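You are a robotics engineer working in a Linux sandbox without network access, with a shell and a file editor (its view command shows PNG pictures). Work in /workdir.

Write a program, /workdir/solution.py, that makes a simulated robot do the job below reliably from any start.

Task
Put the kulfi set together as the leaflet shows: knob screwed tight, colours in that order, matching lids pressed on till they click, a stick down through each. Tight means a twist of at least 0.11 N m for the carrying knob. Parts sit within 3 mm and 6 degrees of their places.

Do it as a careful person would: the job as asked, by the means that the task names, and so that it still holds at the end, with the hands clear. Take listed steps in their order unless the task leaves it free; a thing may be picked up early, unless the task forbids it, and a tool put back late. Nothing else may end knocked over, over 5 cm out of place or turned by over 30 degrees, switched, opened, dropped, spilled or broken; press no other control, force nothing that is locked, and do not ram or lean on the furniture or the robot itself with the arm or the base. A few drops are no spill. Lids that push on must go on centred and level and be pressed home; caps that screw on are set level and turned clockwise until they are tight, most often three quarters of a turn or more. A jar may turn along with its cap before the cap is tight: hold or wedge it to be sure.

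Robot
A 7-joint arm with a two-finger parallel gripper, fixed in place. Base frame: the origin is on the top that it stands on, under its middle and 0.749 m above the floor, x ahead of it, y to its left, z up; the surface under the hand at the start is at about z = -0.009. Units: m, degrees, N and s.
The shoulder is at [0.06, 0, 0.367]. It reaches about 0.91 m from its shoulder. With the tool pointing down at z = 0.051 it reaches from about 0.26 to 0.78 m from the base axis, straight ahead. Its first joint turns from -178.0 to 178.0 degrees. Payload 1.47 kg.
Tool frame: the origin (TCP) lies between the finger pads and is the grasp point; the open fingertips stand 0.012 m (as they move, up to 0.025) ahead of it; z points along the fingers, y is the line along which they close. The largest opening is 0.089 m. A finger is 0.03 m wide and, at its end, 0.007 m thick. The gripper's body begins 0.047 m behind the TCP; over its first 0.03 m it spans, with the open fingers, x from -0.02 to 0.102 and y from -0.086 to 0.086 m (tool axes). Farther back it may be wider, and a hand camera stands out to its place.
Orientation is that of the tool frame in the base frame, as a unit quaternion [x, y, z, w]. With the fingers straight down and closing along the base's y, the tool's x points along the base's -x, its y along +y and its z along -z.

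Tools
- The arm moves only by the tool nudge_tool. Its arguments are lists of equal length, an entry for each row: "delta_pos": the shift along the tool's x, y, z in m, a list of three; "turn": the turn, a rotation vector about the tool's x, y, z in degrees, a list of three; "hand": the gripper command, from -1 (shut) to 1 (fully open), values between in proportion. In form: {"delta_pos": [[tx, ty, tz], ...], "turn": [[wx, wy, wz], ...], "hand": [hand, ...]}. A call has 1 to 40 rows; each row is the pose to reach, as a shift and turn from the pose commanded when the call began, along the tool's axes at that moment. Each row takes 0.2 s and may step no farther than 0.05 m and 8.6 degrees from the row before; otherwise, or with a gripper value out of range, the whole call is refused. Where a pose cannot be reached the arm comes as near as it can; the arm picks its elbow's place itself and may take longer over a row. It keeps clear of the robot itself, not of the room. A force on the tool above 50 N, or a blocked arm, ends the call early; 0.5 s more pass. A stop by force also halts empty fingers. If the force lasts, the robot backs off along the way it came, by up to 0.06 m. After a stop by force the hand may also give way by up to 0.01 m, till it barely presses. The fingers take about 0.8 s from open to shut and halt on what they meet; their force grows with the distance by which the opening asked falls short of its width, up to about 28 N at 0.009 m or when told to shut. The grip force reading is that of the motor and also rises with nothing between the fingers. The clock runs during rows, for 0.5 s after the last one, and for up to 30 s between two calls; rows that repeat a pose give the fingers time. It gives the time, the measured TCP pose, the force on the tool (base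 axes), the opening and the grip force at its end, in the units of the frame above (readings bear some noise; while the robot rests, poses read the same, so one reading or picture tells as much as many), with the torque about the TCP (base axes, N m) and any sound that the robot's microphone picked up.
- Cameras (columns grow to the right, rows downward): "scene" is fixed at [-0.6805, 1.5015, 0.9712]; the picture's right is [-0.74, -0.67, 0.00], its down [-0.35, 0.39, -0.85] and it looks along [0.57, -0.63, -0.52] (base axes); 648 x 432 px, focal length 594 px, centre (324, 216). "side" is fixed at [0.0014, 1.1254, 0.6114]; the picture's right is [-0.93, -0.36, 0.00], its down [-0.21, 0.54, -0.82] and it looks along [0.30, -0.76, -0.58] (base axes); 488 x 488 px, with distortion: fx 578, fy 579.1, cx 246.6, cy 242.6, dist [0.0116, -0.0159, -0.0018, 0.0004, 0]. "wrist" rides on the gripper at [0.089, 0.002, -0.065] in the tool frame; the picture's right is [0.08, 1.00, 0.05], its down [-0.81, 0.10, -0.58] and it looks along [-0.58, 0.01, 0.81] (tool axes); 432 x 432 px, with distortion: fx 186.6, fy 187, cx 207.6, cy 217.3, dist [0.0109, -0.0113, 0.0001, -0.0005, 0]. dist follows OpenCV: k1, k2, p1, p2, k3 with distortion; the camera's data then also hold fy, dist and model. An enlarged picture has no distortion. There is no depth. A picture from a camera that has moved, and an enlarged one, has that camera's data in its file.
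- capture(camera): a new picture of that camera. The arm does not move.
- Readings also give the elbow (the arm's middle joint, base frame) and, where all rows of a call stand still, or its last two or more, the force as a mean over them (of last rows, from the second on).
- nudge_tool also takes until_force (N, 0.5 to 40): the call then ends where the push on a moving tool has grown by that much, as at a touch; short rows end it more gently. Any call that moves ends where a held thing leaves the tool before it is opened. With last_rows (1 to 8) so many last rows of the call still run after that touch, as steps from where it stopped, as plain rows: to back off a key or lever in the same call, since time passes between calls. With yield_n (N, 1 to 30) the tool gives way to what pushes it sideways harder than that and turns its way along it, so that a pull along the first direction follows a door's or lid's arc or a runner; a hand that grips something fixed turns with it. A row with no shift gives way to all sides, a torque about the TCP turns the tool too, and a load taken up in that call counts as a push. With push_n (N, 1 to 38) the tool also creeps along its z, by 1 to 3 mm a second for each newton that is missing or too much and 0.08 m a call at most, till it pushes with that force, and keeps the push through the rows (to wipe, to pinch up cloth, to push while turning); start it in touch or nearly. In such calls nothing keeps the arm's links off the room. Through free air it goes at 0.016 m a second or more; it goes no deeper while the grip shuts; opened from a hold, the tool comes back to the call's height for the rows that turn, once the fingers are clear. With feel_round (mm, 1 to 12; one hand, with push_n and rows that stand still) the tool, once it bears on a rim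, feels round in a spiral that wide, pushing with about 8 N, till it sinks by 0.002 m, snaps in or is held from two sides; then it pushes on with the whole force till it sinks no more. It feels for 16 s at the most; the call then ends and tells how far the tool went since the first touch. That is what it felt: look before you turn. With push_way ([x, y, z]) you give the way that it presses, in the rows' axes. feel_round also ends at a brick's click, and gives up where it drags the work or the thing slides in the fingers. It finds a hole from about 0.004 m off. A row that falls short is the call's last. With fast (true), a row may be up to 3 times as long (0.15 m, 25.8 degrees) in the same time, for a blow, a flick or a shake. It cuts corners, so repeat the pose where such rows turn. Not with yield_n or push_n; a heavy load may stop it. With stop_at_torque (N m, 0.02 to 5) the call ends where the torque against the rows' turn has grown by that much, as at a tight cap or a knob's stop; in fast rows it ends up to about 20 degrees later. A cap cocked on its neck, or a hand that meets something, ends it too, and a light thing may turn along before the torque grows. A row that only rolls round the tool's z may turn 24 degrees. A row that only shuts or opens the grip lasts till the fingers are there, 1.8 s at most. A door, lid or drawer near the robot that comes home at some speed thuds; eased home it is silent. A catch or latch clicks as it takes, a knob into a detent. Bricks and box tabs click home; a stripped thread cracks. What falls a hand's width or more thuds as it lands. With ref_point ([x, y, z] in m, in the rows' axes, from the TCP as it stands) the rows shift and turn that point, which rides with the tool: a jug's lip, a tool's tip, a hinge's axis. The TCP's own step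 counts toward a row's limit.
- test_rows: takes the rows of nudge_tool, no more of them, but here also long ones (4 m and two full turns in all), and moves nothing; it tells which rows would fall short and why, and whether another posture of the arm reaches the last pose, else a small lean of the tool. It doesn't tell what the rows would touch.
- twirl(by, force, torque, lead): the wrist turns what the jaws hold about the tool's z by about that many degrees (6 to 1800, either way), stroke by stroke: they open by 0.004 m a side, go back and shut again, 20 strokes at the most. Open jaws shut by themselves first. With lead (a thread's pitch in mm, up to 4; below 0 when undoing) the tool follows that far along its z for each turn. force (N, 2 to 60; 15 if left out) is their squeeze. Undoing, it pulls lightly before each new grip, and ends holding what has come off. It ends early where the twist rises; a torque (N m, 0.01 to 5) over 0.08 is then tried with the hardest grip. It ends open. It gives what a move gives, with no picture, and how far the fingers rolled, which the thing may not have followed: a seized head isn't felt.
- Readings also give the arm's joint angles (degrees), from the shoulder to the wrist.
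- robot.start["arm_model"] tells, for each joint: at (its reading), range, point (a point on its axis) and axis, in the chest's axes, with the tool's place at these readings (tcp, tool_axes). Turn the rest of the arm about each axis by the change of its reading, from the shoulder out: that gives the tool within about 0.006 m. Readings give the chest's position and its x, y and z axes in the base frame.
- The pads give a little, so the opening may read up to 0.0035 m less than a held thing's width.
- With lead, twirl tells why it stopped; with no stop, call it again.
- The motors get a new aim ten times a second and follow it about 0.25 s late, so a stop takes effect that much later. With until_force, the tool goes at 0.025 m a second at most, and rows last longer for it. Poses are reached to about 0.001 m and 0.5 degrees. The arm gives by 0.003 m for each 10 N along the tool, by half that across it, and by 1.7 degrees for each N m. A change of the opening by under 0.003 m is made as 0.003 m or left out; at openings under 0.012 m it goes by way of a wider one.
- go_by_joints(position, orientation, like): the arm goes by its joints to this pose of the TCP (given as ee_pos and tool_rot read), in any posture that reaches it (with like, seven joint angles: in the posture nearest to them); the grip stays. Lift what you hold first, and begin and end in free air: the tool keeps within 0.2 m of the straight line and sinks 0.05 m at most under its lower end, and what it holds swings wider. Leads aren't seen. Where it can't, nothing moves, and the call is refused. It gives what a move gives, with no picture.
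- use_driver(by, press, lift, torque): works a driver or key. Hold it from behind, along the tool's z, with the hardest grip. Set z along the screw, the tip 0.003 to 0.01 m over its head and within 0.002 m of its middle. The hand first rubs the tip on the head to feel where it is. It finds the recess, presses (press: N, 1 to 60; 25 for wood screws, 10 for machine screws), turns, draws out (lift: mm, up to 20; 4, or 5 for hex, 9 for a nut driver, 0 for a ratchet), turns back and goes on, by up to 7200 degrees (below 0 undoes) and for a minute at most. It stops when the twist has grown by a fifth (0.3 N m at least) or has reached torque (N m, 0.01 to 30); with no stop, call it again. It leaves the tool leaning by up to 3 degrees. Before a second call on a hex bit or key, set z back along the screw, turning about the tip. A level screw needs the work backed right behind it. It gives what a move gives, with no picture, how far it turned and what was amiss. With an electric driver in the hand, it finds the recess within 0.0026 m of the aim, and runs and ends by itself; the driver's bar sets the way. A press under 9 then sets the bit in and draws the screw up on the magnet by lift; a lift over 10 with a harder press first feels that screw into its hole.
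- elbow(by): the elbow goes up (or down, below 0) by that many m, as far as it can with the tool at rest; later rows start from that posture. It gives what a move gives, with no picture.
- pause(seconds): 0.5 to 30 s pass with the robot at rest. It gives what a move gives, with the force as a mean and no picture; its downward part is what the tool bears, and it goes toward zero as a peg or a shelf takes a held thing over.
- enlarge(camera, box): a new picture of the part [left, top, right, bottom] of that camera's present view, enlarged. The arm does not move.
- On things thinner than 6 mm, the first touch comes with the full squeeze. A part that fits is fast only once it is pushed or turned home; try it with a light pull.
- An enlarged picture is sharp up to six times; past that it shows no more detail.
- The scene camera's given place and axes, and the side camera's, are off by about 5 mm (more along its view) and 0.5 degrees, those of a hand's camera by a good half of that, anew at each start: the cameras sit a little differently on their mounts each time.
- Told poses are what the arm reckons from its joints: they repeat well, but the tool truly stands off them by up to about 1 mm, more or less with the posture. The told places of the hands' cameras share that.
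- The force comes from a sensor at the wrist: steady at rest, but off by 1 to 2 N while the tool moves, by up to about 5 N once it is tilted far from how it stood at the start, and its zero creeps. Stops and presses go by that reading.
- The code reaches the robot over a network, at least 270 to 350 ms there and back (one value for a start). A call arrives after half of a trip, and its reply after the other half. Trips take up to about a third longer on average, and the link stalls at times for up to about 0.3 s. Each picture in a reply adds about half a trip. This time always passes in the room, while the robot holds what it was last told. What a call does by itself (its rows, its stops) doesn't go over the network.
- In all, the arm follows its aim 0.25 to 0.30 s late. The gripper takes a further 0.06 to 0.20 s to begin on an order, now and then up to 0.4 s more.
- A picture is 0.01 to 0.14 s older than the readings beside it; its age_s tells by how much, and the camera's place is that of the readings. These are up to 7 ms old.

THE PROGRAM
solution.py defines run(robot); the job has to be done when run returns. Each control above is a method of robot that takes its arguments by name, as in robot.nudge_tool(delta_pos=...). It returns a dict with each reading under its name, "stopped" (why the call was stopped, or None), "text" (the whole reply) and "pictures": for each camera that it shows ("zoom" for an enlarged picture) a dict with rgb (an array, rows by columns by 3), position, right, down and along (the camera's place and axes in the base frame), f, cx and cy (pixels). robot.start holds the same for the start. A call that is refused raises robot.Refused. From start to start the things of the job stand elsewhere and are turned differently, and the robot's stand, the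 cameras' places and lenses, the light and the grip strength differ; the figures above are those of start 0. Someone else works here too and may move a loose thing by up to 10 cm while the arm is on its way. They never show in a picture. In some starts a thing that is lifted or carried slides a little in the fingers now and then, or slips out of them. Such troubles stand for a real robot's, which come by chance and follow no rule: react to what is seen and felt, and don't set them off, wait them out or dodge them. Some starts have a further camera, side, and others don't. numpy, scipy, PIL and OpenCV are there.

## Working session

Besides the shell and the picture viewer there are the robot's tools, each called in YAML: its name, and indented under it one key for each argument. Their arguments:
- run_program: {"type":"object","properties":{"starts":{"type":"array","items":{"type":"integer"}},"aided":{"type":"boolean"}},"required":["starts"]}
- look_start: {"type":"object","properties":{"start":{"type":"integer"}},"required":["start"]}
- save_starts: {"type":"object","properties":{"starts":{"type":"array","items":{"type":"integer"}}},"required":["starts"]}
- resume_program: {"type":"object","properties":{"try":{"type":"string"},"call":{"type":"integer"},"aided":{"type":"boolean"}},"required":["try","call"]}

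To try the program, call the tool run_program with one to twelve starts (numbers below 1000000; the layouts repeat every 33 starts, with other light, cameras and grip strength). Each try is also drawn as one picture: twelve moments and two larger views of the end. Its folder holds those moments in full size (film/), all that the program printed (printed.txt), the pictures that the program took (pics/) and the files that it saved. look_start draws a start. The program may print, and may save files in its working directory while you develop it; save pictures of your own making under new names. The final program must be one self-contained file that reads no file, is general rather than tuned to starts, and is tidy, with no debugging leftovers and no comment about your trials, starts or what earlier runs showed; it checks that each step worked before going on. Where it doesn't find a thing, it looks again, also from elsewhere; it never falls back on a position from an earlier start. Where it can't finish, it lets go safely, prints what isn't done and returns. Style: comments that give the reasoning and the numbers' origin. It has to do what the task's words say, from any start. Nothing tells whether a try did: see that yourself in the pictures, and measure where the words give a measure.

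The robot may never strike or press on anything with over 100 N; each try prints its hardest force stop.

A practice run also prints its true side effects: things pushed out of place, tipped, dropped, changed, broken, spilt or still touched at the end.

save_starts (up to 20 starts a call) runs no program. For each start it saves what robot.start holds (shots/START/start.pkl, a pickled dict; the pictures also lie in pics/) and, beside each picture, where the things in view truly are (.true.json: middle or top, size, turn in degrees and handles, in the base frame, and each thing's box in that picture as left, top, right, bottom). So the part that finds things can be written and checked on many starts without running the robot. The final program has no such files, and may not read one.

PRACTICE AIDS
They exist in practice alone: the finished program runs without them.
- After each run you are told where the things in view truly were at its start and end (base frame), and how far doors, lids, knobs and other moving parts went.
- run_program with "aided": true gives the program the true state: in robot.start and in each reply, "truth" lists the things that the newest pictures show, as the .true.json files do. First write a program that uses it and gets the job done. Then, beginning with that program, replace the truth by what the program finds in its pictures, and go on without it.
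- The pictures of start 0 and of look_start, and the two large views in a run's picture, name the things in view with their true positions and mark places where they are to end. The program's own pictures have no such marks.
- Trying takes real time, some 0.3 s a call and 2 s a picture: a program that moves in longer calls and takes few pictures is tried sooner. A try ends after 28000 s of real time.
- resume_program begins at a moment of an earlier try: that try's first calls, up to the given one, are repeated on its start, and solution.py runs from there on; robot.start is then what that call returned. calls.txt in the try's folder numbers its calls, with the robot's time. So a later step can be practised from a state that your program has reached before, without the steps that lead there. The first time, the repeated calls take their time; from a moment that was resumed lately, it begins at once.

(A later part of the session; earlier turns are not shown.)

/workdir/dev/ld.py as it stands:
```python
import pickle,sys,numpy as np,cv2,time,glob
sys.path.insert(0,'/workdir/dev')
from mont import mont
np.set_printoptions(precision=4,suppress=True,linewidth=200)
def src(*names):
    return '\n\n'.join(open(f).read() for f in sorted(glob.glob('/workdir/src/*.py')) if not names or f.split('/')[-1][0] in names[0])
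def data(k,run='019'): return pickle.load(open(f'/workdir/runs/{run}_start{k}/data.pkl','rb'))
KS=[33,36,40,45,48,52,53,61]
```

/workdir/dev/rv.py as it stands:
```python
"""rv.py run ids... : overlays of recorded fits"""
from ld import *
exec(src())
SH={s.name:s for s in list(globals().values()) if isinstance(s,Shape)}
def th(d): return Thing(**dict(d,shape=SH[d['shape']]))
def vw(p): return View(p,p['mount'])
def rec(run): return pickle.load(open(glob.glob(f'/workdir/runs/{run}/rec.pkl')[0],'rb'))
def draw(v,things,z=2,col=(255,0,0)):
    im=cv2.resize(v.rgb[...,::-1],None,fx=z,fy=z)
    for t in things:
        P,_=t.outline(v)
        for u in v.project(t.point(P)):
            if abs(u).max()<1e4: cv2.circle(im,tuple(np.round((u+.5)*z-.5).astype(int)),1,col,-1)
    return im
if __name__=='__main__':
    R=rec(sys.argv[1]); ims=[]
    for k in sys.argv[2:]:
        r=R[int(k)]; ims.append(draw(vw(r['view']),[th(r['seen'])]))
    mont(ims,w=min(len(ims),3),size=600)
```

run_program:
  starts: [100,102,107,132,135,140,144,151]

```text
start 100: the program ran to its end; ended at 1714 s after 905 calls; force stops 0; side effects: none; picture: runs/025_start100/film.png
truly, at the start (base frame, m): kulfi stand middle [0.294, 0.12, 0.053], turned -90.0 degrees; pink kulfi mould middle [0.284, 0.292, 0.044], turned -31.0 degrees; bamboo stick middle [0.388, 0.341, 0.074], turned -130.0 degrees; green kulfi mould middle [0.047, 0.363, 0.04], turned -54.0 degrees; bamboo stick middle [0.36, 0.333, 0.074], turned -78.0 degrees; yellow kulfi mould middle [0.254, 0.375, 0.044], turned 168.0 degrees; bamboo stick middle [0.379, 0.385, 0.074], turned -132.0 degrees; pink kulfi mould middle [-0.051, 0.384, 0.04], turned -102.0 degrees; bamboo stick middle [0.351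, 0.377, 0.074], turned -78.0 degrees; green kulfi mould middle [0.245, 0.473, 0.044], turned -56.0 degrees; bamboo stick middle [0.375, 0.428, 0.074], turned -78.0 degrees; yellow kulfi mould middle [0.169, 0.318, 0.044], turned -153.0 degrees; bamboo stick middle [0.341, 0.421, 0.074], turned -78.0 degrees; carrying knob middle [0.289, -0.126, 0.013], turned 172.0 degrees; pink mould lid middle [0.403, -0.159, 0.006], turned 163.0 degrees; green mould lid middle [0.369, -0.08, 0.006], turned -145.0 degrees
truly, at the end (base frame, m): kulfi stand middle [0.294, 0.12, 0.053], turned -90.0 degrees; pink kulfi mould middle [0.292, 0.056, 0.048], turned 155.0 degrees; bamboo stick middle [0.293, 0.057, 0.078], turned -169.0 degrees; green kulfi mould middle [0.238, 0.153, 0.048], turned -159.0 degrees; bamboo stick middle [0.235, 0.089, 0.078], turned 72.0 degrees; yellow kulfi mould middle [0.35, 0.152, 0.048], turned 149.0 degrees; bamboo stick middle [0.293, 0.185, 0.078], turned 40.0 degrees; pink kulfi mould middle [0.293, 0.185, 0.048], turned -31.0 degrees; bamboo stick middle [0.238, 0.153, 0.078], turned 116.0 degrees; green kulfi mould middle [0.348, 0.088, 0.048], turned -91.0 degrees; bamboo stick middle [0.349, 0.152, 0.078], turned -89.0 degrees; yellow kulfi mould middle [0.237, 0.089, 0.048], turned 169.0 degrees; bamboo stick middle [0.348, 0.087, 0.078], turned 151.0 degrees; carrying knob middle [0.294, 0.12, 0.121], turned 73.0 degrees; pink mould lid middle [0.293, 0.185, 0.101], turned -124.0 degrees; green mould lid middle [0.348, 0.088, 0.101], turned -125.0 degrees
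717 the stick does not go into its seat

start 102: the program ran to its end; ended at 2006 s after 1081 calls; force stops 0; side effects: none; picture: runs/025_start102/film.png
truly, at the start (base frame, m): kulfi stand middle [0.26, -0.414, 0.051], turned 152.0 degrees; yellow kulfi mould middle [0.423, -0.438, 0.043], turned 35.0 degrees; bamboo stick middle [0.449, -0.528, 0.072], turned 168.0 degrees; pink kulfi mould middle [0.439, -0.333, 0.043], turned -88.0 degrees; bamboo stick middle [0.455, -0.495, 0.072], turned 168.0 degrees; green kulfi mould middle [0.678, -0.328, 0.039], turned 104.0 degrees; bamboo stick middle [0.492, -0.537, 0.072], turned 168.0 degrees; yellow kulfi mould middle [0.593, -0.364, 0.043], turned 5.0 degrees; bamboo stick middle [0.499, -0.504, 0.072], turned 168.0 degrees; pink kulfi mould middle [0.591, -0.438, 0.043], turned 51.0 degrees; bamboo stick middle [0.535, -0.546, 0.072], turned 168.0 degrees; green kulfi mould middle [0.484, -0.439, 0.043], turned -9.0 degrees; bamboo stick middle [0.542, -0.513, 0.072], turned 168.0 degrees; carrying knob middle [-0.079, -0.314, 0.012], turned 36.0 degrees; yellow mould lid middle [0.06, -0.439, 0.006], turned -157.0 degrees; pink mould lid middle [0.109, -0.292, 0.006], turned 102.0 degrees
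truly, at the end (base frame, m): kulfi stand middle [0.26, -0.414, 0.051], turned 152.0 degrees; yellow kulfi mould middle [0.204, -0.384, 0.046], turned 15.0 degrees; bamboo stick middle [0.448, -0.527, 0.072], turned 168.0 degrees; pink kulfi mould middle [0.313, -0.38, 0.046], turned -48.0 degrees; bamboo stick middle [0.524, -0.427, -0.003], turned 132.0 degrees; green kulfi mould middle [0.262, -0.476, 0.046], turned -96.0 degrees; bamboo stick middle [0.492, -0.536, 0.072], turned 168.0 degrees; yellow kulfi mould middle [0.315, -0.444, 0.046], turned -26.0 degrees; bamboo stick middle [0.498, -0.504, 0.072], turned 168.0 degrees; pink kulfi mould middle [0.207, -0.447, 0.046], turned 32.0 degrees; bamboo stick middle [0.535, -0.545, 0.072], turned 168.0 degrees; green kulfi mould middle [0.258, -0.351, 0.05], turned -10.0 degrees; bamboo stick middle [0.541, -0.513, 0.072], turned 168.0 degrees; carrying knob middle [0.26, -0.414, 0.118], turned 7.0 degrees; yellow mould lid middle [0.204, -0.384, 0.098], turned -145.0 degrees; pink mould lid middle [0.207, -0.447, 0.098], turned 102.0 degrees
555 the green lid is not where it should be
611 the green lid is not where it should be
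667 the green lid is not where it should be
724 the green lid is not where it should be
785 the green lid is not where it should be
841 the green lid is not where it should be
897 the green lid is not where it should be
953 the green lid is not where it should be
1010 the green lid is not where it should be
1071 the green lid is not where it should be
Stopped: the green lid is not where it should be.  Not fitted: 6 x stick

start 107: the program ran to its end; ended at 2539 s after 1311 calls; force stops 0; side effects: none; picture: runs/025_start107/film.png
truly, at the start (base frame, m): kulfi stand middle [0.255, 0.191, 0.063], turned -88.0 degrees; green kulfi mould middle [0.063, 0.551, 0.053], turned 15.0 degrees; bamboo stick middle [0.289, 0.431, 0.085], turned -79.0 degrees; pink kulfi mould middle [0.13, 0.525, 0.053], turned -9.0 degrees; bamboo stick middle [0.248, 0.427, 0.085], turned -110.0 degrees; yellow kulfi mould middle [0.147, 0.454, 0.053], turned 11.0 degrees; bamboo stick middle [0.28, 0.478, 0.085], turned -49.0 degrees; green kulfi mould middle [0.114, 0.366, 0.053], turned -65.0 degrees; bamboo stick middle [0.245, 0.468, 0.085], turned -96.0 degrees; pink kulfi mould middle [0.045, 0.487, 0.053], turned -164.0 degrees; bamboo stick middle [0.27, 0.525, 0.085], turned -77.0 degrees; yellow kulfi mould middle [0.178, 0.367, 0.053], turned 142.0 degrees; bamboo stick middle [0.234, 0.518, 0.085], turned -56.0 degrees; carrying knob middle [0.364, -0.015, 0.02], turned 99.0 degrees; green mould lid middle [0.177, 0.034, 0.013], turned 42.0 degrees; pink mould lid middle [0.201, -0.066, 0.013], turned -117.0 degrees
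truly, at the end (base frame, m): kulfi stand middle [0.255, 0.191, 0.063], turned -88.0 degrees; green kulfi mould middle [0.252, 0.259, 0.057], turned -28.0 degrees; bamboo stick middle [0.257, 0.123, 0.089], turned -112.0 degrees; pink kulfi mould middle [0.315, 0.159, 0.057], turned 6.0 degrees; bamboo stick middle [0.197, 0.155, 0.089], turned -130.0 degrees; yellow kulfi mould middle [0.314, 0.227, 0.057], turned -163.0 degrees; bamboo stick middle [0.315, 0.159, 0.089], turned -65.0 degrees; green kulfi mould middle [0.257, 0.122, 0.057], turned 85.0 degrees; bamboo stick middle [0.194, 0.221, 0.089], turned 165.0 degrees; pink kulfi mould middle [0.195, 0.222, 0.057], turned -88.0 degrees; bamboo stick middle [0.313, 0.228, 0.089], turned -107.0 degrees; yellow kulfi mould middle [0.197, 0.155, 0.057], turned 92.0 degrees; bamboo stick middle [0.253, 0.258, 0.089], turned 39.0 degrees; carrying knob middle [0.255, 0.191, 0.135], turned 100.0 degrees; green mould lid middle [0.252, 0.259, 0.113], turned 89.0 degrees; pink mould lid middle [0.315, 0.159, 0.113], turned -75.0 degrees
837 the stick does not go into its seat
988 the stick does not go into its seat
1135 the stick does not go into its seat

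start 132: the program ran to its end; ended at 2699 s after 1404 calls; force stops 1, the hardest at 79 N; side effects: none; picture: runs/025_start132/film.png
truly, at the start (base frame, m): kulfi stand middle [0.291, 0.36, 0.053], turned -104.0 degrees; yellow kulfi mould middle [0.271, 0.562, 0.044], turned -42.0 degrees; bamboo stick middle [0.398, 0.609, 0.074], turned -94.0 degrees; pink kulfi mould middle [0.271, 0.652, 0.044], turned -85.0 degrees; bamboo stick middle [0.365, 0.608, 0.074], turned -88.0 degrees; green kulfi mould middle [0.044, 0.678, 0.04], turned 31.0 degrees; bamboo stick middle [0.397, 0.654, 0.074], turned -69.0 degrees; yellow kulfi mould middle [0.164, 0.546, 0.044], turned 150.0 degrees; bamboo stick middle [0.358, 0.655, 0.074], turned -142.0 degrees; pink kulfi mould middle [0.264, 0.741, 0.044], turned 170.0 degrees; bamboo stick middle [0.395, 0.696, 0.074], turned -109.0 degrees; green kulfi mould middle [0.206, 0.684, 0.044], turned 68.0 degrees; bamboo stick middle [0.361, 0.697, 0.074], turned -88.0 degrees; carrying knob middle [0.351, 0.184, 0.013], turned 124.0 degrees; yellow mould lid middle [0.383, 0.037, 0.006], turned -131.0 degrees; pink mould lid middle [0.306, 0.1, 0.006], turned 155.0 degrees
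truly, at the end (base frame, m): kulfi stand middle [0.291, 0.36, 0.053], turned -104.0 degrees; yellow kulfi mould middle [0.307, 0.422, 0.048], turned -63.0 degrees; bamboo stick middle [0.227, 0.342, 0.078], turned -78.0 degrees; pink kulfi mould middle [0.336, 0.316, 0.048], turned -43.0 degrees; bamboo stick middle [0.275, 0.298, 0.078], turned -96.0 degrees; green kulfi mould middle [0.228, 0.343, 0.048], turned 45.0 degrees; bamboo stick middle [0.529, -0.005, -0.007], turned -70.0 degrees; yellow kulfi mould middle [0.276, 0.298, 0.048], turned 91.0 degrees; bamboo stick middle [0.336, 0.315, 0.078], turned -172.0 degrees; pink kulfi mould middle [0.245, 0.405, 0.048], turned 76.0 degrees; bamboo stick middle [0.245, 0.404, 0.078], turned 132.0 degrees; green kulfi mould middle [0.353, 0.378, 0.048], turned 103.0 degrees; bamboo stick middle [0.436, 0.67, 0.019], turned -126.0 degrees; carrying knob middle [0.291, 0.36, 0.121], turned 118.0 degrees; yellow mould lid middle [0.276, 0.298, 0.1], turned -85.0 degrees; pink mould lid middle [0.336, 0.316, 0.1], turned -152.0 degrees
520 the yellow lid is not where it should be
609 it slipped out of the fingers
881 the stick does not go into its seat
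1032 the stick does not go into its seat
1064 it slipped out of the fingers
1117 it slipped out of the fingers
1172 it slipped out of the fingers
1244 the hand finds no way to the stick
1254 it slipped out of the fingers
1303 the hand finds no way to the stick
1393 the arm fell short of a pose
1393 the hand finds no way to the stick
1393 the hand finds no way to the stick
1393 the hand finds no way to the stick
1393 the hand finds no way to the stick
1393 the hand finds no way to the stick
1393 the hand finds no way to the stick
1393 the hand finds no way to the stick
1393 the hand finds no way to the stick
Stopped: the hand finds no way to the stick.  Not fitted: 2 x stick

start 135: the program ran to its end; ended at 3578 s after 1861 calls; force stops 0; side effects: none; picture: runs/025_start135/film.png
truly, at the start (base frame, m): kulfi stand middle [0.26, -0.414, 0.051], turned 152.0 degrees; yellow kulfi mould middle [0.423, -0.438, 0.043], turned 35.0 degrees; bamboo stick middle [0.449, -0.528, 0.072], turned 168.0 degrees; pink kulfi mould middle [0.439, -0.333, 0.043], turned -88.0 degrees; bamboo stick middle [0.455, -0.495, 0.072], turned 168.0 degrees; green kulfi mould middle [0.678, -0.328, 0.039], turned 104.0 degrees; bamboo stick middle [0.492, -0.537, 0.072], turned 168.0 degrees; yellow kulfi mould middle [0.593, -0.364, 0.043], turned 5.0 degrees; bamboo stick middle [0.499, -0.504, 0.072], turned 168.0 degrees; pink kulfi mould middle [0.591, -0.438, 0.043], turned 51.0 degrees; bamboo stick middle [0.535, -0.546, 0.072], turned 168.0 degrees; green kulfi mould middle [0.484, -0.439, 0.043], turned -9.0 degrees; bamboo stick middle [0.542, -0.513, 0.072], turned 168.0 degrees; carrying knob middle [-0.079, -0.314, 0.012], turned 36.0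 degrees; yellow mould lid middle [0.06, -0.439, 0.006], turned -157.0 degrees; pink mould lid middle [0.109, -0.292, 0.006], turned 102.0 degrees
truly, at the end (base frame, m): kulfi stand middle [0.259, -0.414, 0.051], turned 152.0 degrees; yellow kulfi mould middle [0.205, -0.385, 0.046], turned -1.0 degrees; bamboo stick middle [0.186, -0.407, 0.004], turned -119.0 degrees; pink kulfi mould middle [0.312, -0.38, 0.046], turned -168.0 degrees; bamboo stick middle [0.258, -0.353, 0.076], turned -130.0 degrees; green kulfi mould middle [0.262, -0.476, 0.046], turned -95.0 degrees; bamboo stick middle [0.164, -0.453, -0.007], turned 20.0 degrees; yellow kulfi mould middle [0.315, -0.444, 0.046], turned -28.0 degrees; bamboo stick middle [0.313, -0.381, 0.076], turned -132.0 degrees; pink kulfi mould middle [0.206, -0.448, 0.046], turned -178.0 degrees; bamboo stick middle [0.316, -0.445, 0.076], turned 154.0 degrees; green kulfi mould middle [0.258, -0.352, 0.046], turned -28.0 degrees; bamboo stick middle [0.206, -0.448, 0.076], turned 19.0 degrees; carrying knob middle [0.259, -0.414, 0.118], turned 8.0 degrees; yellow mould lid middle [0.205, -0.385, 0.098], turned -121.0 degrees; pink mould lid middle [0.206, -0.448, 0.098], turned -119.0 degrees
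651 the stick does not go into its seat
800 the stick does not go into its seat
1173 the stick does not go into its seat
1308 the stick is not where it should be
1416 the stick is no longer where it was
1467 the hand finds no way to the stick
1467 the hand finds no way to the stick
1467 the hand finds no way to the stick
1515 no stick is in sight
1563 the hand finds no way to the stick
1563 the hand finds no way to the stick
1563 the hand finds no way to the stick
1616 no stick is in sight
1664 the hand finds no way to the stick
1664 the hand finds no way to the stick
1664 the hand finds no way to the stick
1712 the hand finds no way to the stick
1712 the hand finds no way to the stick
1712 the hand finds no way to the stick
1760 the hand finds no way to the stick
1760 the hand finds no way to the stick
1760 the hand finds no way to the stick
1808 the hand finds no way to the stick
1808 the hand finds no way to the stick
1808 the hand finds no way to the stick
1861 the hand finds no way to the stick
1861 the hand finds no way to the stick
1861 the hand finds no way to the stick
Stopped: the hand finds no way to the stick.  Not fitted: 1 x stick

start 140: the program ran to its end; ended at 1536 s after 827 calls; force stops 0; side effects: none; picture: runs/025_start140/film.png
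truly, at the start (base frame, m): kulfi stand middle [0.255, 0.191, 0.063], turned -88.0 degrees; green kulfi mould middle [0.063, 0.551, 0.053], turned 15.0 degrees; bamboo stick middle [0.289, 0.431, 0.085], turned -79.0 degrees; pink kulfi mould middle [0.13, 0.525, 0.053], turned -9.0 degrees; bamboo stick middle [0.248, 0.427, 0.085], turned -110.0 degrees; yellow kulfi mould middle [0.147, 0.454, 0.053], turned 11.0 degrees; bamboo stick middle [0.28, 0.478, 0.085], turned -49.0 degrees; green kulfi mould middle [0.114, 0.366, 0.053], turned -65.0 degrees; bamboo stick middle [0.245, 0.468, 0.085], turned -96.0 degrees; pink kulfi mould middle [0.045, 0.487, 0.053], turned -164.0 degrees; bamboo stick middle [0.27, 0.525, 0.085], turned -77.0 degrees; yellow kulfi mould middle [0.178, 0.367, 0.053], turned 142.0 degrees; bamboo stick middle [0.234, 0.518, 0.085], turned -56.0 degrees; carrying knob middle [0.364, -0.015, 0.02], turned 99.0 degrees; green mould lid middle [0.177, 0.034, 0.013], turned 42.0 degrees; pink mould lid middle [0.201, -0.066, 0.013], turned -117.0 degrees
truly, at the end (base frame, m): kulfi stand middle [0.255, 0.191, 0.063], turned -88.0 degrees; green kulfi mould middle [0.252, 0.258, 0.057], turned -26.0 degrees; bamboo stick middle [0.258, 0.123, 0.089], turned -109.0 degrees; pink kulfi mould middle [0.316, 0.158, 0.057], turned 10.0 degrees; bamboo stick middle [0.198, 0.154, 0.089], turned -130.0 degrees; yellow kulfi mould middle [0.313, 0.226, 0.057], turned -149.0 degrees; bamboo stick middle [0.316, 0.158, 0.089], turned -79.0 degrees; green kulfi mould middle [0.258, 0.123, 0.057], turned 44.0 degrees; bamboo stick middle [0.196, 0.224, 0.089], turned -26.0 degrees; pink kulfi mould middle [0.196, 0.223, 0.057], turned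 147.0 degrees; bamboo stick middle [0.313, 0.227, 0.089], turned -109.0 degrees; yellow kulfi mould middle [0.197, 0.154, 0.057], turned 91.0 degrees; bamboo stick middle [0.253, 0.259, 0.089], turned -76.0 degrees; carrying knob middle [0.255, 0.191, 0.135], turned 98.0 degrees; green mould lid middle [0.252, 0.258, 0.113], turned 101.0 degrees; pink mould lid middle [0.316, 0.158, 0.113], turned -42.0 degrees
443 the pink lid is not where it should be
717 the arm fell short of a pose

start 144: the program ran to its end; ended at 3895 s after 1866 calls; force stops 0; side effects: none; picture: runs/025_start144/film.png
truly, at the start (base frame, m): kulfi stand middle [0.298, -0.367, 0.059], turned 135.0 degrees; green kulfi mould middle [0.741, -0.239, 0.046], turned 7.0 degrees; bamboo stick middle [0.599, -0.5, 0.08], turned -14.0 degrees; yellow kulfi mould middle [0.477, -0.378, 0.05], turned 168.0 degrees; bamboo stick middle [0.596, -0.529, 0.08], turned -6.0 degrees; pink kulfi mould middle [0.515, -0.294, 0.05], turned 112.0 degrees; bamboo stick middle [0.556, -0.49, 0.08], turned -6.0 degrees; green kulfi mould middle [0.643, -0.344, 0.05], turned 115.0 degrees; bamboo stick middle [0.552, -0.524, 0.08], turned -6.0 degrees; yellow kulfi mould middle [0.629, -0.433, 0.05], turned -108.0 degrees; bamboo stick middle [0.512, -0.486, 0.08], turned -6.0 degrees; pink kulfi mould middle [0.581, -0.385, 0.05], turned -162.0 degrees; bamboo stick middle [0.508, -0.519, 0.08], turned -6.0 degrees; carrying knob middle [-0.087, -0.27, 0.019], turned 138.0 degrees; green mould lid middle [-0.079, -0.175, 0.013], turned -39.0 degrees; yellow mould lid middle [-0.062, -0.343, 0.013], turned -163.0 degrees
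truly, at the end (base frame, m): kulfi stand middle [0.298, -0.367, 0.059], turned 135.0 degrees; green kulfi mould middle [0.359, -0.351, 0.054], turned 178.0 degrees; bamboo stick middle [0.599, -0.5, 0.08], turned -14.0 degrees; yellow kulfi mould middle [0.315, -0.307, 0.054], turned -76.0 degrees; bamboo stick middle [0.596, -0.529, 0.08], turned -6.0 degrees; pink kulfi mould middle [0.254, -0.321, 0.054], turned 44.0 degrees; bamboo stick middle [0.557, -0.491, 0.08], turned -7.0 degrees; green kulfi mould middle [0.237, -0.383, 0.054], turned 28.0 degrees; bamboo stick middle [0.552, -0.524, 0.08], turned -6.0 degrees; yellow kulfi mould middle [0.282, -0.428, 0.054], turned 15.0 degrees; bamboo stick middle [0.519, -0.43, 0.023], turned -115.0 degrees; pink kulfi mould middle [0.343, -0.411, 0.054], turned 86.0 degrees; bamboo stick middle [0.508, -0.519, 0.08], turned -6.0 degrees; carrying knob middle [0.298, -0.367, 0.126], turned -172.0 degrees; green mould lid middle [0.359, -0.351, 0.105], turned 4.0 degrees; yellow mould lid middle [0.315, -0.307, 0.105], turned -108.0 degrees
639 the stick does not go into its seat
789 the stick does not go into its seat
945 the stick does not go into its seat
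1096 the stick does not go into its seat
1254 the stick does not go into its seat
1361 the pink lid is not where it should be
1515 the stick does not go into its seat
1584 stopped in row 17: the arm was blocked (hand on something outside); the commanded pose is now the measured one
1690 the stick does not go into its seat
1853 the stick does not go into its seat
Stopped: the stick does not go into its seat.  Not fitted: 6 x stick

start 151: the program ran to its end; ended at 2192 s after 1130 calls; force stops 0; side effects: none; picture: runs/025_start151/film.png
truly, at the start (base frame, m): kulfi stand middle [0.285, 0.168, 0.059], turned -100.0 degrees; green kulfi mould middle [0.267, 0.429, 0.051], turned -90.0 degrees; bamboo stick middle [0.404, 0.382, 0.08], turned -38.0 degrees; yellow kulfi mould middle [0.183, 0.368, 0.051], turned -8.0 degrees; bamboo stick middle [0.373, 0.372, 0.08], turned -40.0 degrees; pink kulfi mould middle [0.271, 0.339, 0.051], turned 12.0 degrees; bamboo stick middle [0.39, 0.424, 0.08], turned -74.0 degrees; green kulfi mould middle [0.299, 0.519, 0.051], turned 21.0 degrees; bamboo stick middle [0.363, 0.415, 0.08], turned -59.0 degrees; yellow kulfi mould middle [0.188, 0.528, 0.051], turned -152.0 degrees; bamboo stick middle [0.382, 0.466, 0.08], turned -63.0 degrees; pink kulfi mould middle [0.047, 0.424, 0.047], turned -67.0 degrees; bamboo stick middle [0.348, 0.456, 0.08], turned -37.0 degrees; carrying knob middle [0.15, -0.098, 0.021], turned -121.0 degrees; green mould lid middle [0.264, -0.103, 0.015], turned -52.0 degrees; yellow mould lid middle [0.177, -0.022, 0.015], turned -10.0 degrees
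truly, at the end (base frame, m): kulfi stand middle [0.286, 0.168, 0.059], turned -100.0 degrees; green kulfi mould middle [0.275, 0.108, 0.054], turned -27.0 degrees; bamboo stick middle [0.227, 0.146, 0.083], turned -68.0 degrees; yellow kulfi mould middle [0.237, 0.207, 0.054], turned 50.0 degrees; bamboo stick middle [0.275, 0.108, 0.083], turned -68.0 degrees; pink kulfi mould middle [0.227, 0.146, 0.054], turned 160.0 degrees; bamboo stick middle [0.196, 0.247, 0.002], turned 97.0 degrees; green kulfi mould middle [0.296, 0.229, 0.054], turned -2.0 degrees; bamboo stick middle [0.278, 0.238, 0.035], turned 170.0 degrees; yellow kulfi mould middle [0.333, 0.129, 0.054], turned 131.0 degrees; bamboo stick middle [0.262, 0.245, 0.037], turned -139.0 degrees; pink kulfi mould middle [0.343, 0.189, 0.054], turned 90.0 degrees; bamboo stick middle [0.267, 0.239, 0.036], turned -39.0 degrees; carrying knob middle [0.286, 0.168, 0.125], turned -16.0 degrees; green mould lid middle [0.296, 0.229, 0.105], turned 13.0 degrees; yellow mould lid middle [0.333, 0.129, 0.105], turned -82.0 degrees
64 no black knob is in sight
685 the stick is not where it should be
761 the stick is not where it should be
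837 the stick is not where it should be
935 the arm fell short of a pose
1029 the stick is not where it should be
1085 the arm finds no way there
1087 the arm finds no way there
1088 the arm finds no way there
1089 the arm finds no way there
1100 the stick is no longer where it was
Stopped: the stick is no longer where it was.  Not fitted: 4 x stick
```

```bash
cd /workdir/dev && python3 st.py 025 | cut -c1-170; awk '/persist>.* stick/{f=1} f' ../runs/025_start144/log.txt | grep -v REFUSED | head -40 | cut -c1-200
```

```text
lower False knob 15 min [-0.8 -1.4 13.4 -0.3 -0.4 -0.5] p5 -0.66 max [ 1.1  1.7 15.4  0.4  0.5  0.1]
lower False stick 358 min [ -42.5 -109.4   99.5   -0.9   -0.6   -0.9] p5 -11.39 max [ 28.   60.9 174.4   1.1   0.6   1.1]
lower True knob 8 min [-1.1 -1.4 -1.  -2.5 -2.2 -1.3] p5 -1.03 max [0.3 1.5 1.1 0.3 1.  2. ]
lower True lid 48 min [-0.4 -0.8 -0.3 -0.6 -0.7  0. ] p5 -0.20 max [0.7 0.7 1.  0.4 0.6 1.1]
lower True mould 48 min [-0.7 -1.2 -2.3 -0.8 -0.7  0. ] p5 -0.63 max [ 1.2  0.7 -0.1  1.3  0.6  0.9]
lower True stick 34 min [-4.8 -5.9 -6.5 -1.8 -1.8 -0.5] p5 -1.50 max [29.  31.9  2.2  2.8  2.3  0.9]
measure_held knob 54 min [ 0.6  0.  -0.8 -0.3 -0.5 -0.4] p5 0.60 max [0.68 0.4  0.5  0.7  0.3  0.2 ]
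measure_held lid 96 min [ 0.57  0.1  -0.6  -0.7  -1.4  -0.3 ] p5 0.61 max [0.81 3.2  0.8  0.9  0.6  3.3 ]
measure_held mould 96 min [ 0.71  0.   -2.4  -0.6  -1.8  -0.7 ] p5 0.72 max [0.87 0.7  0.8  1.1  1.9  0.6 ]
measure_held stick 660 min [  0.15   0.   -11.    -1.9   -9.7  -52.6 ] p5 0.39 max [ 0.87 97.4  11.6   3.8  18.9  31.  ]
measure_inspect knob 8 min [ 0.64  0.1  -1.   -0.4  -1.8  -0.1 ] p5 0.66 max [0.76 0.3  0.8  0.5  0.4  0.2 ]
measure_inspect lid 48 min [ 0.68  0.   -1.4  -0.9   0.1  -0.2 ] p5 0.71 max [0.82 0.4  1.6  1.2  1.   0.3 ]
measure_inspect mould 48 min [ 0.85  0.   -1.8  -1.   -1.   -0.2 ] p5 0.88 max [0.97 0.8  1.5  0.8  0.6  0.8 ]
measure_inspect stick 34 min [ 0.02  0.   -3.9  -1.7  -1.3  -0.5 ] p5 0.11 max [0.85 1.9  3.3  3.5  1.3  0.8 ]
measure_screw knob 8 min [ 0.64  0.1  -0.9  -0.5  -1.3  -0.1 ] p5 0.66 max [0.78 0.3  0.8  0.3  1.   0.3 ]
measure_set_down lid 104 min [ 0.08  0.   -2.5  -1.6  -0.9  -0.9 ] p5 0.09 max [0.88 2.7  6.   3.8  1.2  1.  ]
measure_set_down mould 48 min [ 0.7  0.1 -1.8 -1.9 -1.4 -0.4] p5 0.71 max [0.96 0.8  1.8  1.7  1.2  0.8 ]
measure_set_down ring 48 min [ 0.51  0.1  -0.5  -1.   -1.4  -2.6 ] p5 0.52 max [0.84 2.6  1.1  0.7  0.1  0.4 ]
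measure_set_down stand 12 min [ 0.75  0.   -0.2  -0.4  -0.8  -0.1 ] p5 0.75 max [0.84 0.5  0.9  0.9  0.7  0.3 ]
measure_straddle knob 16 min [ 0.58  0.   -0.3  -0.2  -1.4  -0.1 ] p5 0.65 max [0.78 0.7  0.3  0.3  1.   0.7 ]
measure_straddle lid 50 min [ 0.06  0.   -4.7  -0.4  -1.6  -0.7 ] p5 0.68 max [0.85 1.5  0.8  4.7  0.6  0.3 ]
measure_straddle mould 48 min [ 0.73  0.   -0.8  -0.4  -0.5  -0.5 ] p5 0.81 max [0.96 0.5  0.4  0.5  0.9  0.3 ]
measure_straddle stick 42 min [ 0.46  0.2  -2.8  -0.5  -1.   -1.6 ] p5 0.52 max [ 0.88 89.6   1.5   0.5   1.7   1.2 ]
press None 48 min [-4.  -4.  11.7] p5 -3.19 max [-0.4  4.2 27.7]
recheck knob 8 min [ 0.57  0.   -1.6  -1.   -2.1  -1.3 ] p5 0.61 max [0.86 0.7  0.6  2.5  2.6  0.  ]
recheck lid 50 min [ 0.72  0.   -1.9  -1.7  -2.9   0.  ] p5 0.75 max [0.87 0.   2.9  3.1  3.3  0.  ]
recheck mould 48 min [ 0.73  0.   -2.2  -2.3  -5.2   0.  ] p5 0.85 max [0.97 0.   1.9  2.6  2.8  0.  ]
recheck stick 3 min [ 0.33 87.   -3.4  -1.8  -1.1   0.7 ] p5 0.38 max [ 0.87 89.8  -0.8  -0.   -0.9   2.  ]
screw None 8 min [20.] p5 20.35 max [50.]
sweep knob 7 min [0.69] p5 0.72 max [0.85]
sweep lid 59 min [0.69] p5 0.70 max [0.82]
sweep mould 54 min [0.7] p5 0.74 max [0.97]
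sweep stick 186 min [0.37] p5 0.52 max [0.88]
[520 1027s] persist> ======== pink stick r 0.376 real 1366
[522 1031s] approach> grip [ 510.8 -483.   155.6] yaw -23 lean 0 q [-40.  41. -13.  54.   7.  84.  20.]
[525 1037s] approach at [-38.  43. -12.  73.   8.  64.  19.]
[526 1037s] recheck stick [ 511.7 -486.9    6.8] tilt 2.0 m 0.85
[528 1040s]   #81 measure_straddle stick [ 511.7 -487.6    6.6] tilt 2.2 m 0.86 d(tool) [-0.   0.2  0.2] turn [-0.   0.3  0. ]
[530 1045s] close opening 4.8 of 4.7 held [ -0.2   0.1 149.5] F [0.2 0.4 1.4] q [-38.  48. -11.  76.   8.  55.  19.]
[530 1045s] approach> grip [ 254.5 -322.9  161. ] yaw -21 lean -0 q [-63. -19.   3. 131.   1.  68.  20.]
[535 1054s] approach at [-62. -18.   3. 134.   1.  64.  20.]
[536 1054s]   #82 measure_set_down pink lid [ 254.  -322.    96.8] tilt 0.2 m 0.82 d(tool) [-0.9  0.4 -0.1] turn [0.2 0.  0. ]
[539 1059s]   #83 measure_held stick [ 253.7 -319.   138.9] tilt 0.2 m 0.83 d(tool) [-3.5 -0.4  0.6] turn [-0.2 -0.   0. ]
[539 1059s]   #84 measure_held stick [ 253.  -314.   122.6] tilt 4.3 m 0.84 d(tool) [ 2.7 -0.2 17.3] turn [-0.1 -4.4 -0. ]
[544 1067s]   #85 measure_held stick [ 255.6 -324.5   85.9] tilt 0.3 m 0.77 d(tool) [1.2 0.1 3.3] turn [ 0.  -0.1  0. ]
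[544 1067s]   #86 measure_held stick [ 255.6 -324.8   84.4] tilt 0.7 m 0.77 d(tool) [-0.2  0.1  4.8] turn [0.  0.5 0. ]
[545 1070s] lower False off [0. 0. 0.] foot-seat [ -0.   -1.1 110.6] F [-0.4 -0.1  0.3] q [-61. -19.   3. 143.  -1.  52.  22.]
[547 1072s]   #87 measure_set_down pink lid [ 254.  -322.1   95.9] tilt 0.3 m 0.77 d(tool) [-0.9  0.5  0.7] turn [0.3 0.1 0. ]
[550 1076s]   #88 measure_held stick [ 253.3 -321.5  136.2] tilt 0.9 m 0.87 d(tool) [ 1.2 -0.3  2.1] turn [ 0.1 -1.3  0. ]
[550 1076s]   #89 measure_held stick [ 253.3 -321.6  133.1] tilt 0.7 m 0.86 d(tool) [ 0.6 -0.3  5.2] turn [ 0. -1.  0.]
[555 1084s]   #90 measure_held stick [ 253.1 -323.    91.1] tilt 0.2 m 0.80 d(tool) [-0.1  0.9  1.7] turn [-0.1 -0.1 -0. ]
[555 1084s]   #91 measure_held stick [ 252.8 -320.5   84.6] tilt 1.8 m 0.79 d(tool) [1.3 0.9 8.4] turn [-0.  -1.8 -0. ]
[556 1086s] lower False off [0. 0. 0.] foot-seat [ -1.3   0.6 113.8] F [-0.4  0.3 -0.6] q [-60. -21.   2. 144.  -2.  52.  23.]
[561 1094s]   #92 measure_held stick [ 254.9 -328.5   81.2] tilt 1.9 m 0.75 d(tool) [-2.6 -0.6 -1.1] turn [0.1 1.6 0. ]
[561 1094s]   #93 measure_held stick [ 254.2 -324.9   72.6] tilt 1.3 m 0.74 d(tool) [ 1.1 -0.6  7.9] turn [ 0.1 -1.6  0. ]
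[562 1096s] lower False off [ 0.5 -3.   0. ] foot-seat [  0.2  -3.7 116.3] F [-0.6 -0.1 -0.6] q [-59. -20.   1. 143.  -2.  53.  23.]
[568 1114s] lower False off [-0.5  3.   0. ] foot-seat [ -0.8   3.3 115.3] F [-0.3 -0.2 -0.4] q [-57. -20.  -1. 142.  -2.  54.  23.]
[573 1122s]   #94 measure_held stick [ 256.9 -326.    81.6] tilt 1.1 m 0.70 d(tool) [-0.4  0.  -0.5] turn [-0.2  1.1 -0. ]
[573 1122s]   #95 measure_held stick [ 257.1 -327.3   81.7] tilt 1.6 m 0.67 d(tool) [-0.4  0.  -0.5] turn [-0.2  1.5 -0. ]
[574 1124s] lower False off [ 2.8 -1.   0. ] foot-seat [  2.3  -3.5 115.7] F [-0.5  0.3 -0.6] q [-56. -19.  -2. 141.  -2.  54.  24.]
[579 1131s]   #96 measure_held stick [ 251.6 -319.6   93.1] tilt 1.2 m 0.80 d(tool) [ 0.7  0.  -0.3] turn [ 0.1 -1.2  0. ]
[579 1131s]   #97 measure_held stick [ 251.6 -319.1   93.7] tilt 1.6 m 0.81 d(tool) [ 1.3  0.  -0.8] turn [ 0.1 -1.6  0. ]
[580 1134s] lower False off [-2.8  1.   0. ] foot-seat [ -2.5   3.5 116.6] F [-0.7  0.1 -0.2] q [-56. -19.  -3. 141.  -2.  55.  22.]
[585 1141s]   #98 measure_held stick [ 256.2 -320.2   92.3] tilt 0.6 m 0.79 d(tool) [ 0.5 -0.2  1.2] turn [ 0.  -0.7  0. ]
[585 1141s]   #99 measure_held stick [ 256.2 -320.1   94.9] tilt 0.4 m 0.82 d(tool) [ 0.2 -0.2 -1.4] turn [ 0.  -0.5  0. ]
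[586 1143s] lower False off [2.3 1.9 0. ] foot-seat [  2.1   2.1 116.6] F [-0.5  0.1 -0.5] q [-55. -20.  -2. 143.  -3.  53.  25.]
[591 1150s]   #100 measure_held stick [ 251.8 -325.2   83.7] tilt 0.0 m 0.82 d(tool) [0.  0.3 0.2] turn [ 0.1 -0.2  0. ]
[591 1150s]   #101 measure_held stick [ 251.6 -324.1   81.4] tilt 1.0 m 0.82 d(tool) [1.2 0.3 2.6] turn [ 0.1 -1.2  0. ]
[592 1153s] lower False off [-2.3 -1.9  0. ] foot-seat [ -3.1  -0.7 112.6] F [-0.4  0.2 -0.5] q [-55. -20.  -3. 143.  -4.  53.  24.]
[594 1155s]   #102 measure_set_down pink lid [ 253.9 -321.3   96.4] tilt 0.2 m 0.77 d(tool) [-1.6  0.4  0.2] turn [ 0.2 -0.1  0. ]
[597 1159s]   #103 measure_held stick [ 254.  -321.6  138.5] tilt 0.1 m 0.86 d(tool) [-0.3 -0.1  0. ] turn [-0.   0.2 -0. ]
[597 1159s]   #104 measure_held stick [ 253.7 -320.   131.3] tilt 1.6 m 0.86 d(tool) [ 1.8 -0.1  7.5] turn [-0.  -1.5 -0. ]
[602 1167s]   #105 measure_held stick [ 254.6 -324.7   89.4] tilt 0.6 m 0.76 d(tool) [1.3 0.2 2.4] turn [-0.   0.2 -0. ]
```

```bash
cd /workdir/dev && python3 rv.py 025_start144 81 83 84 85 88 91
```

```text
(no output)
```

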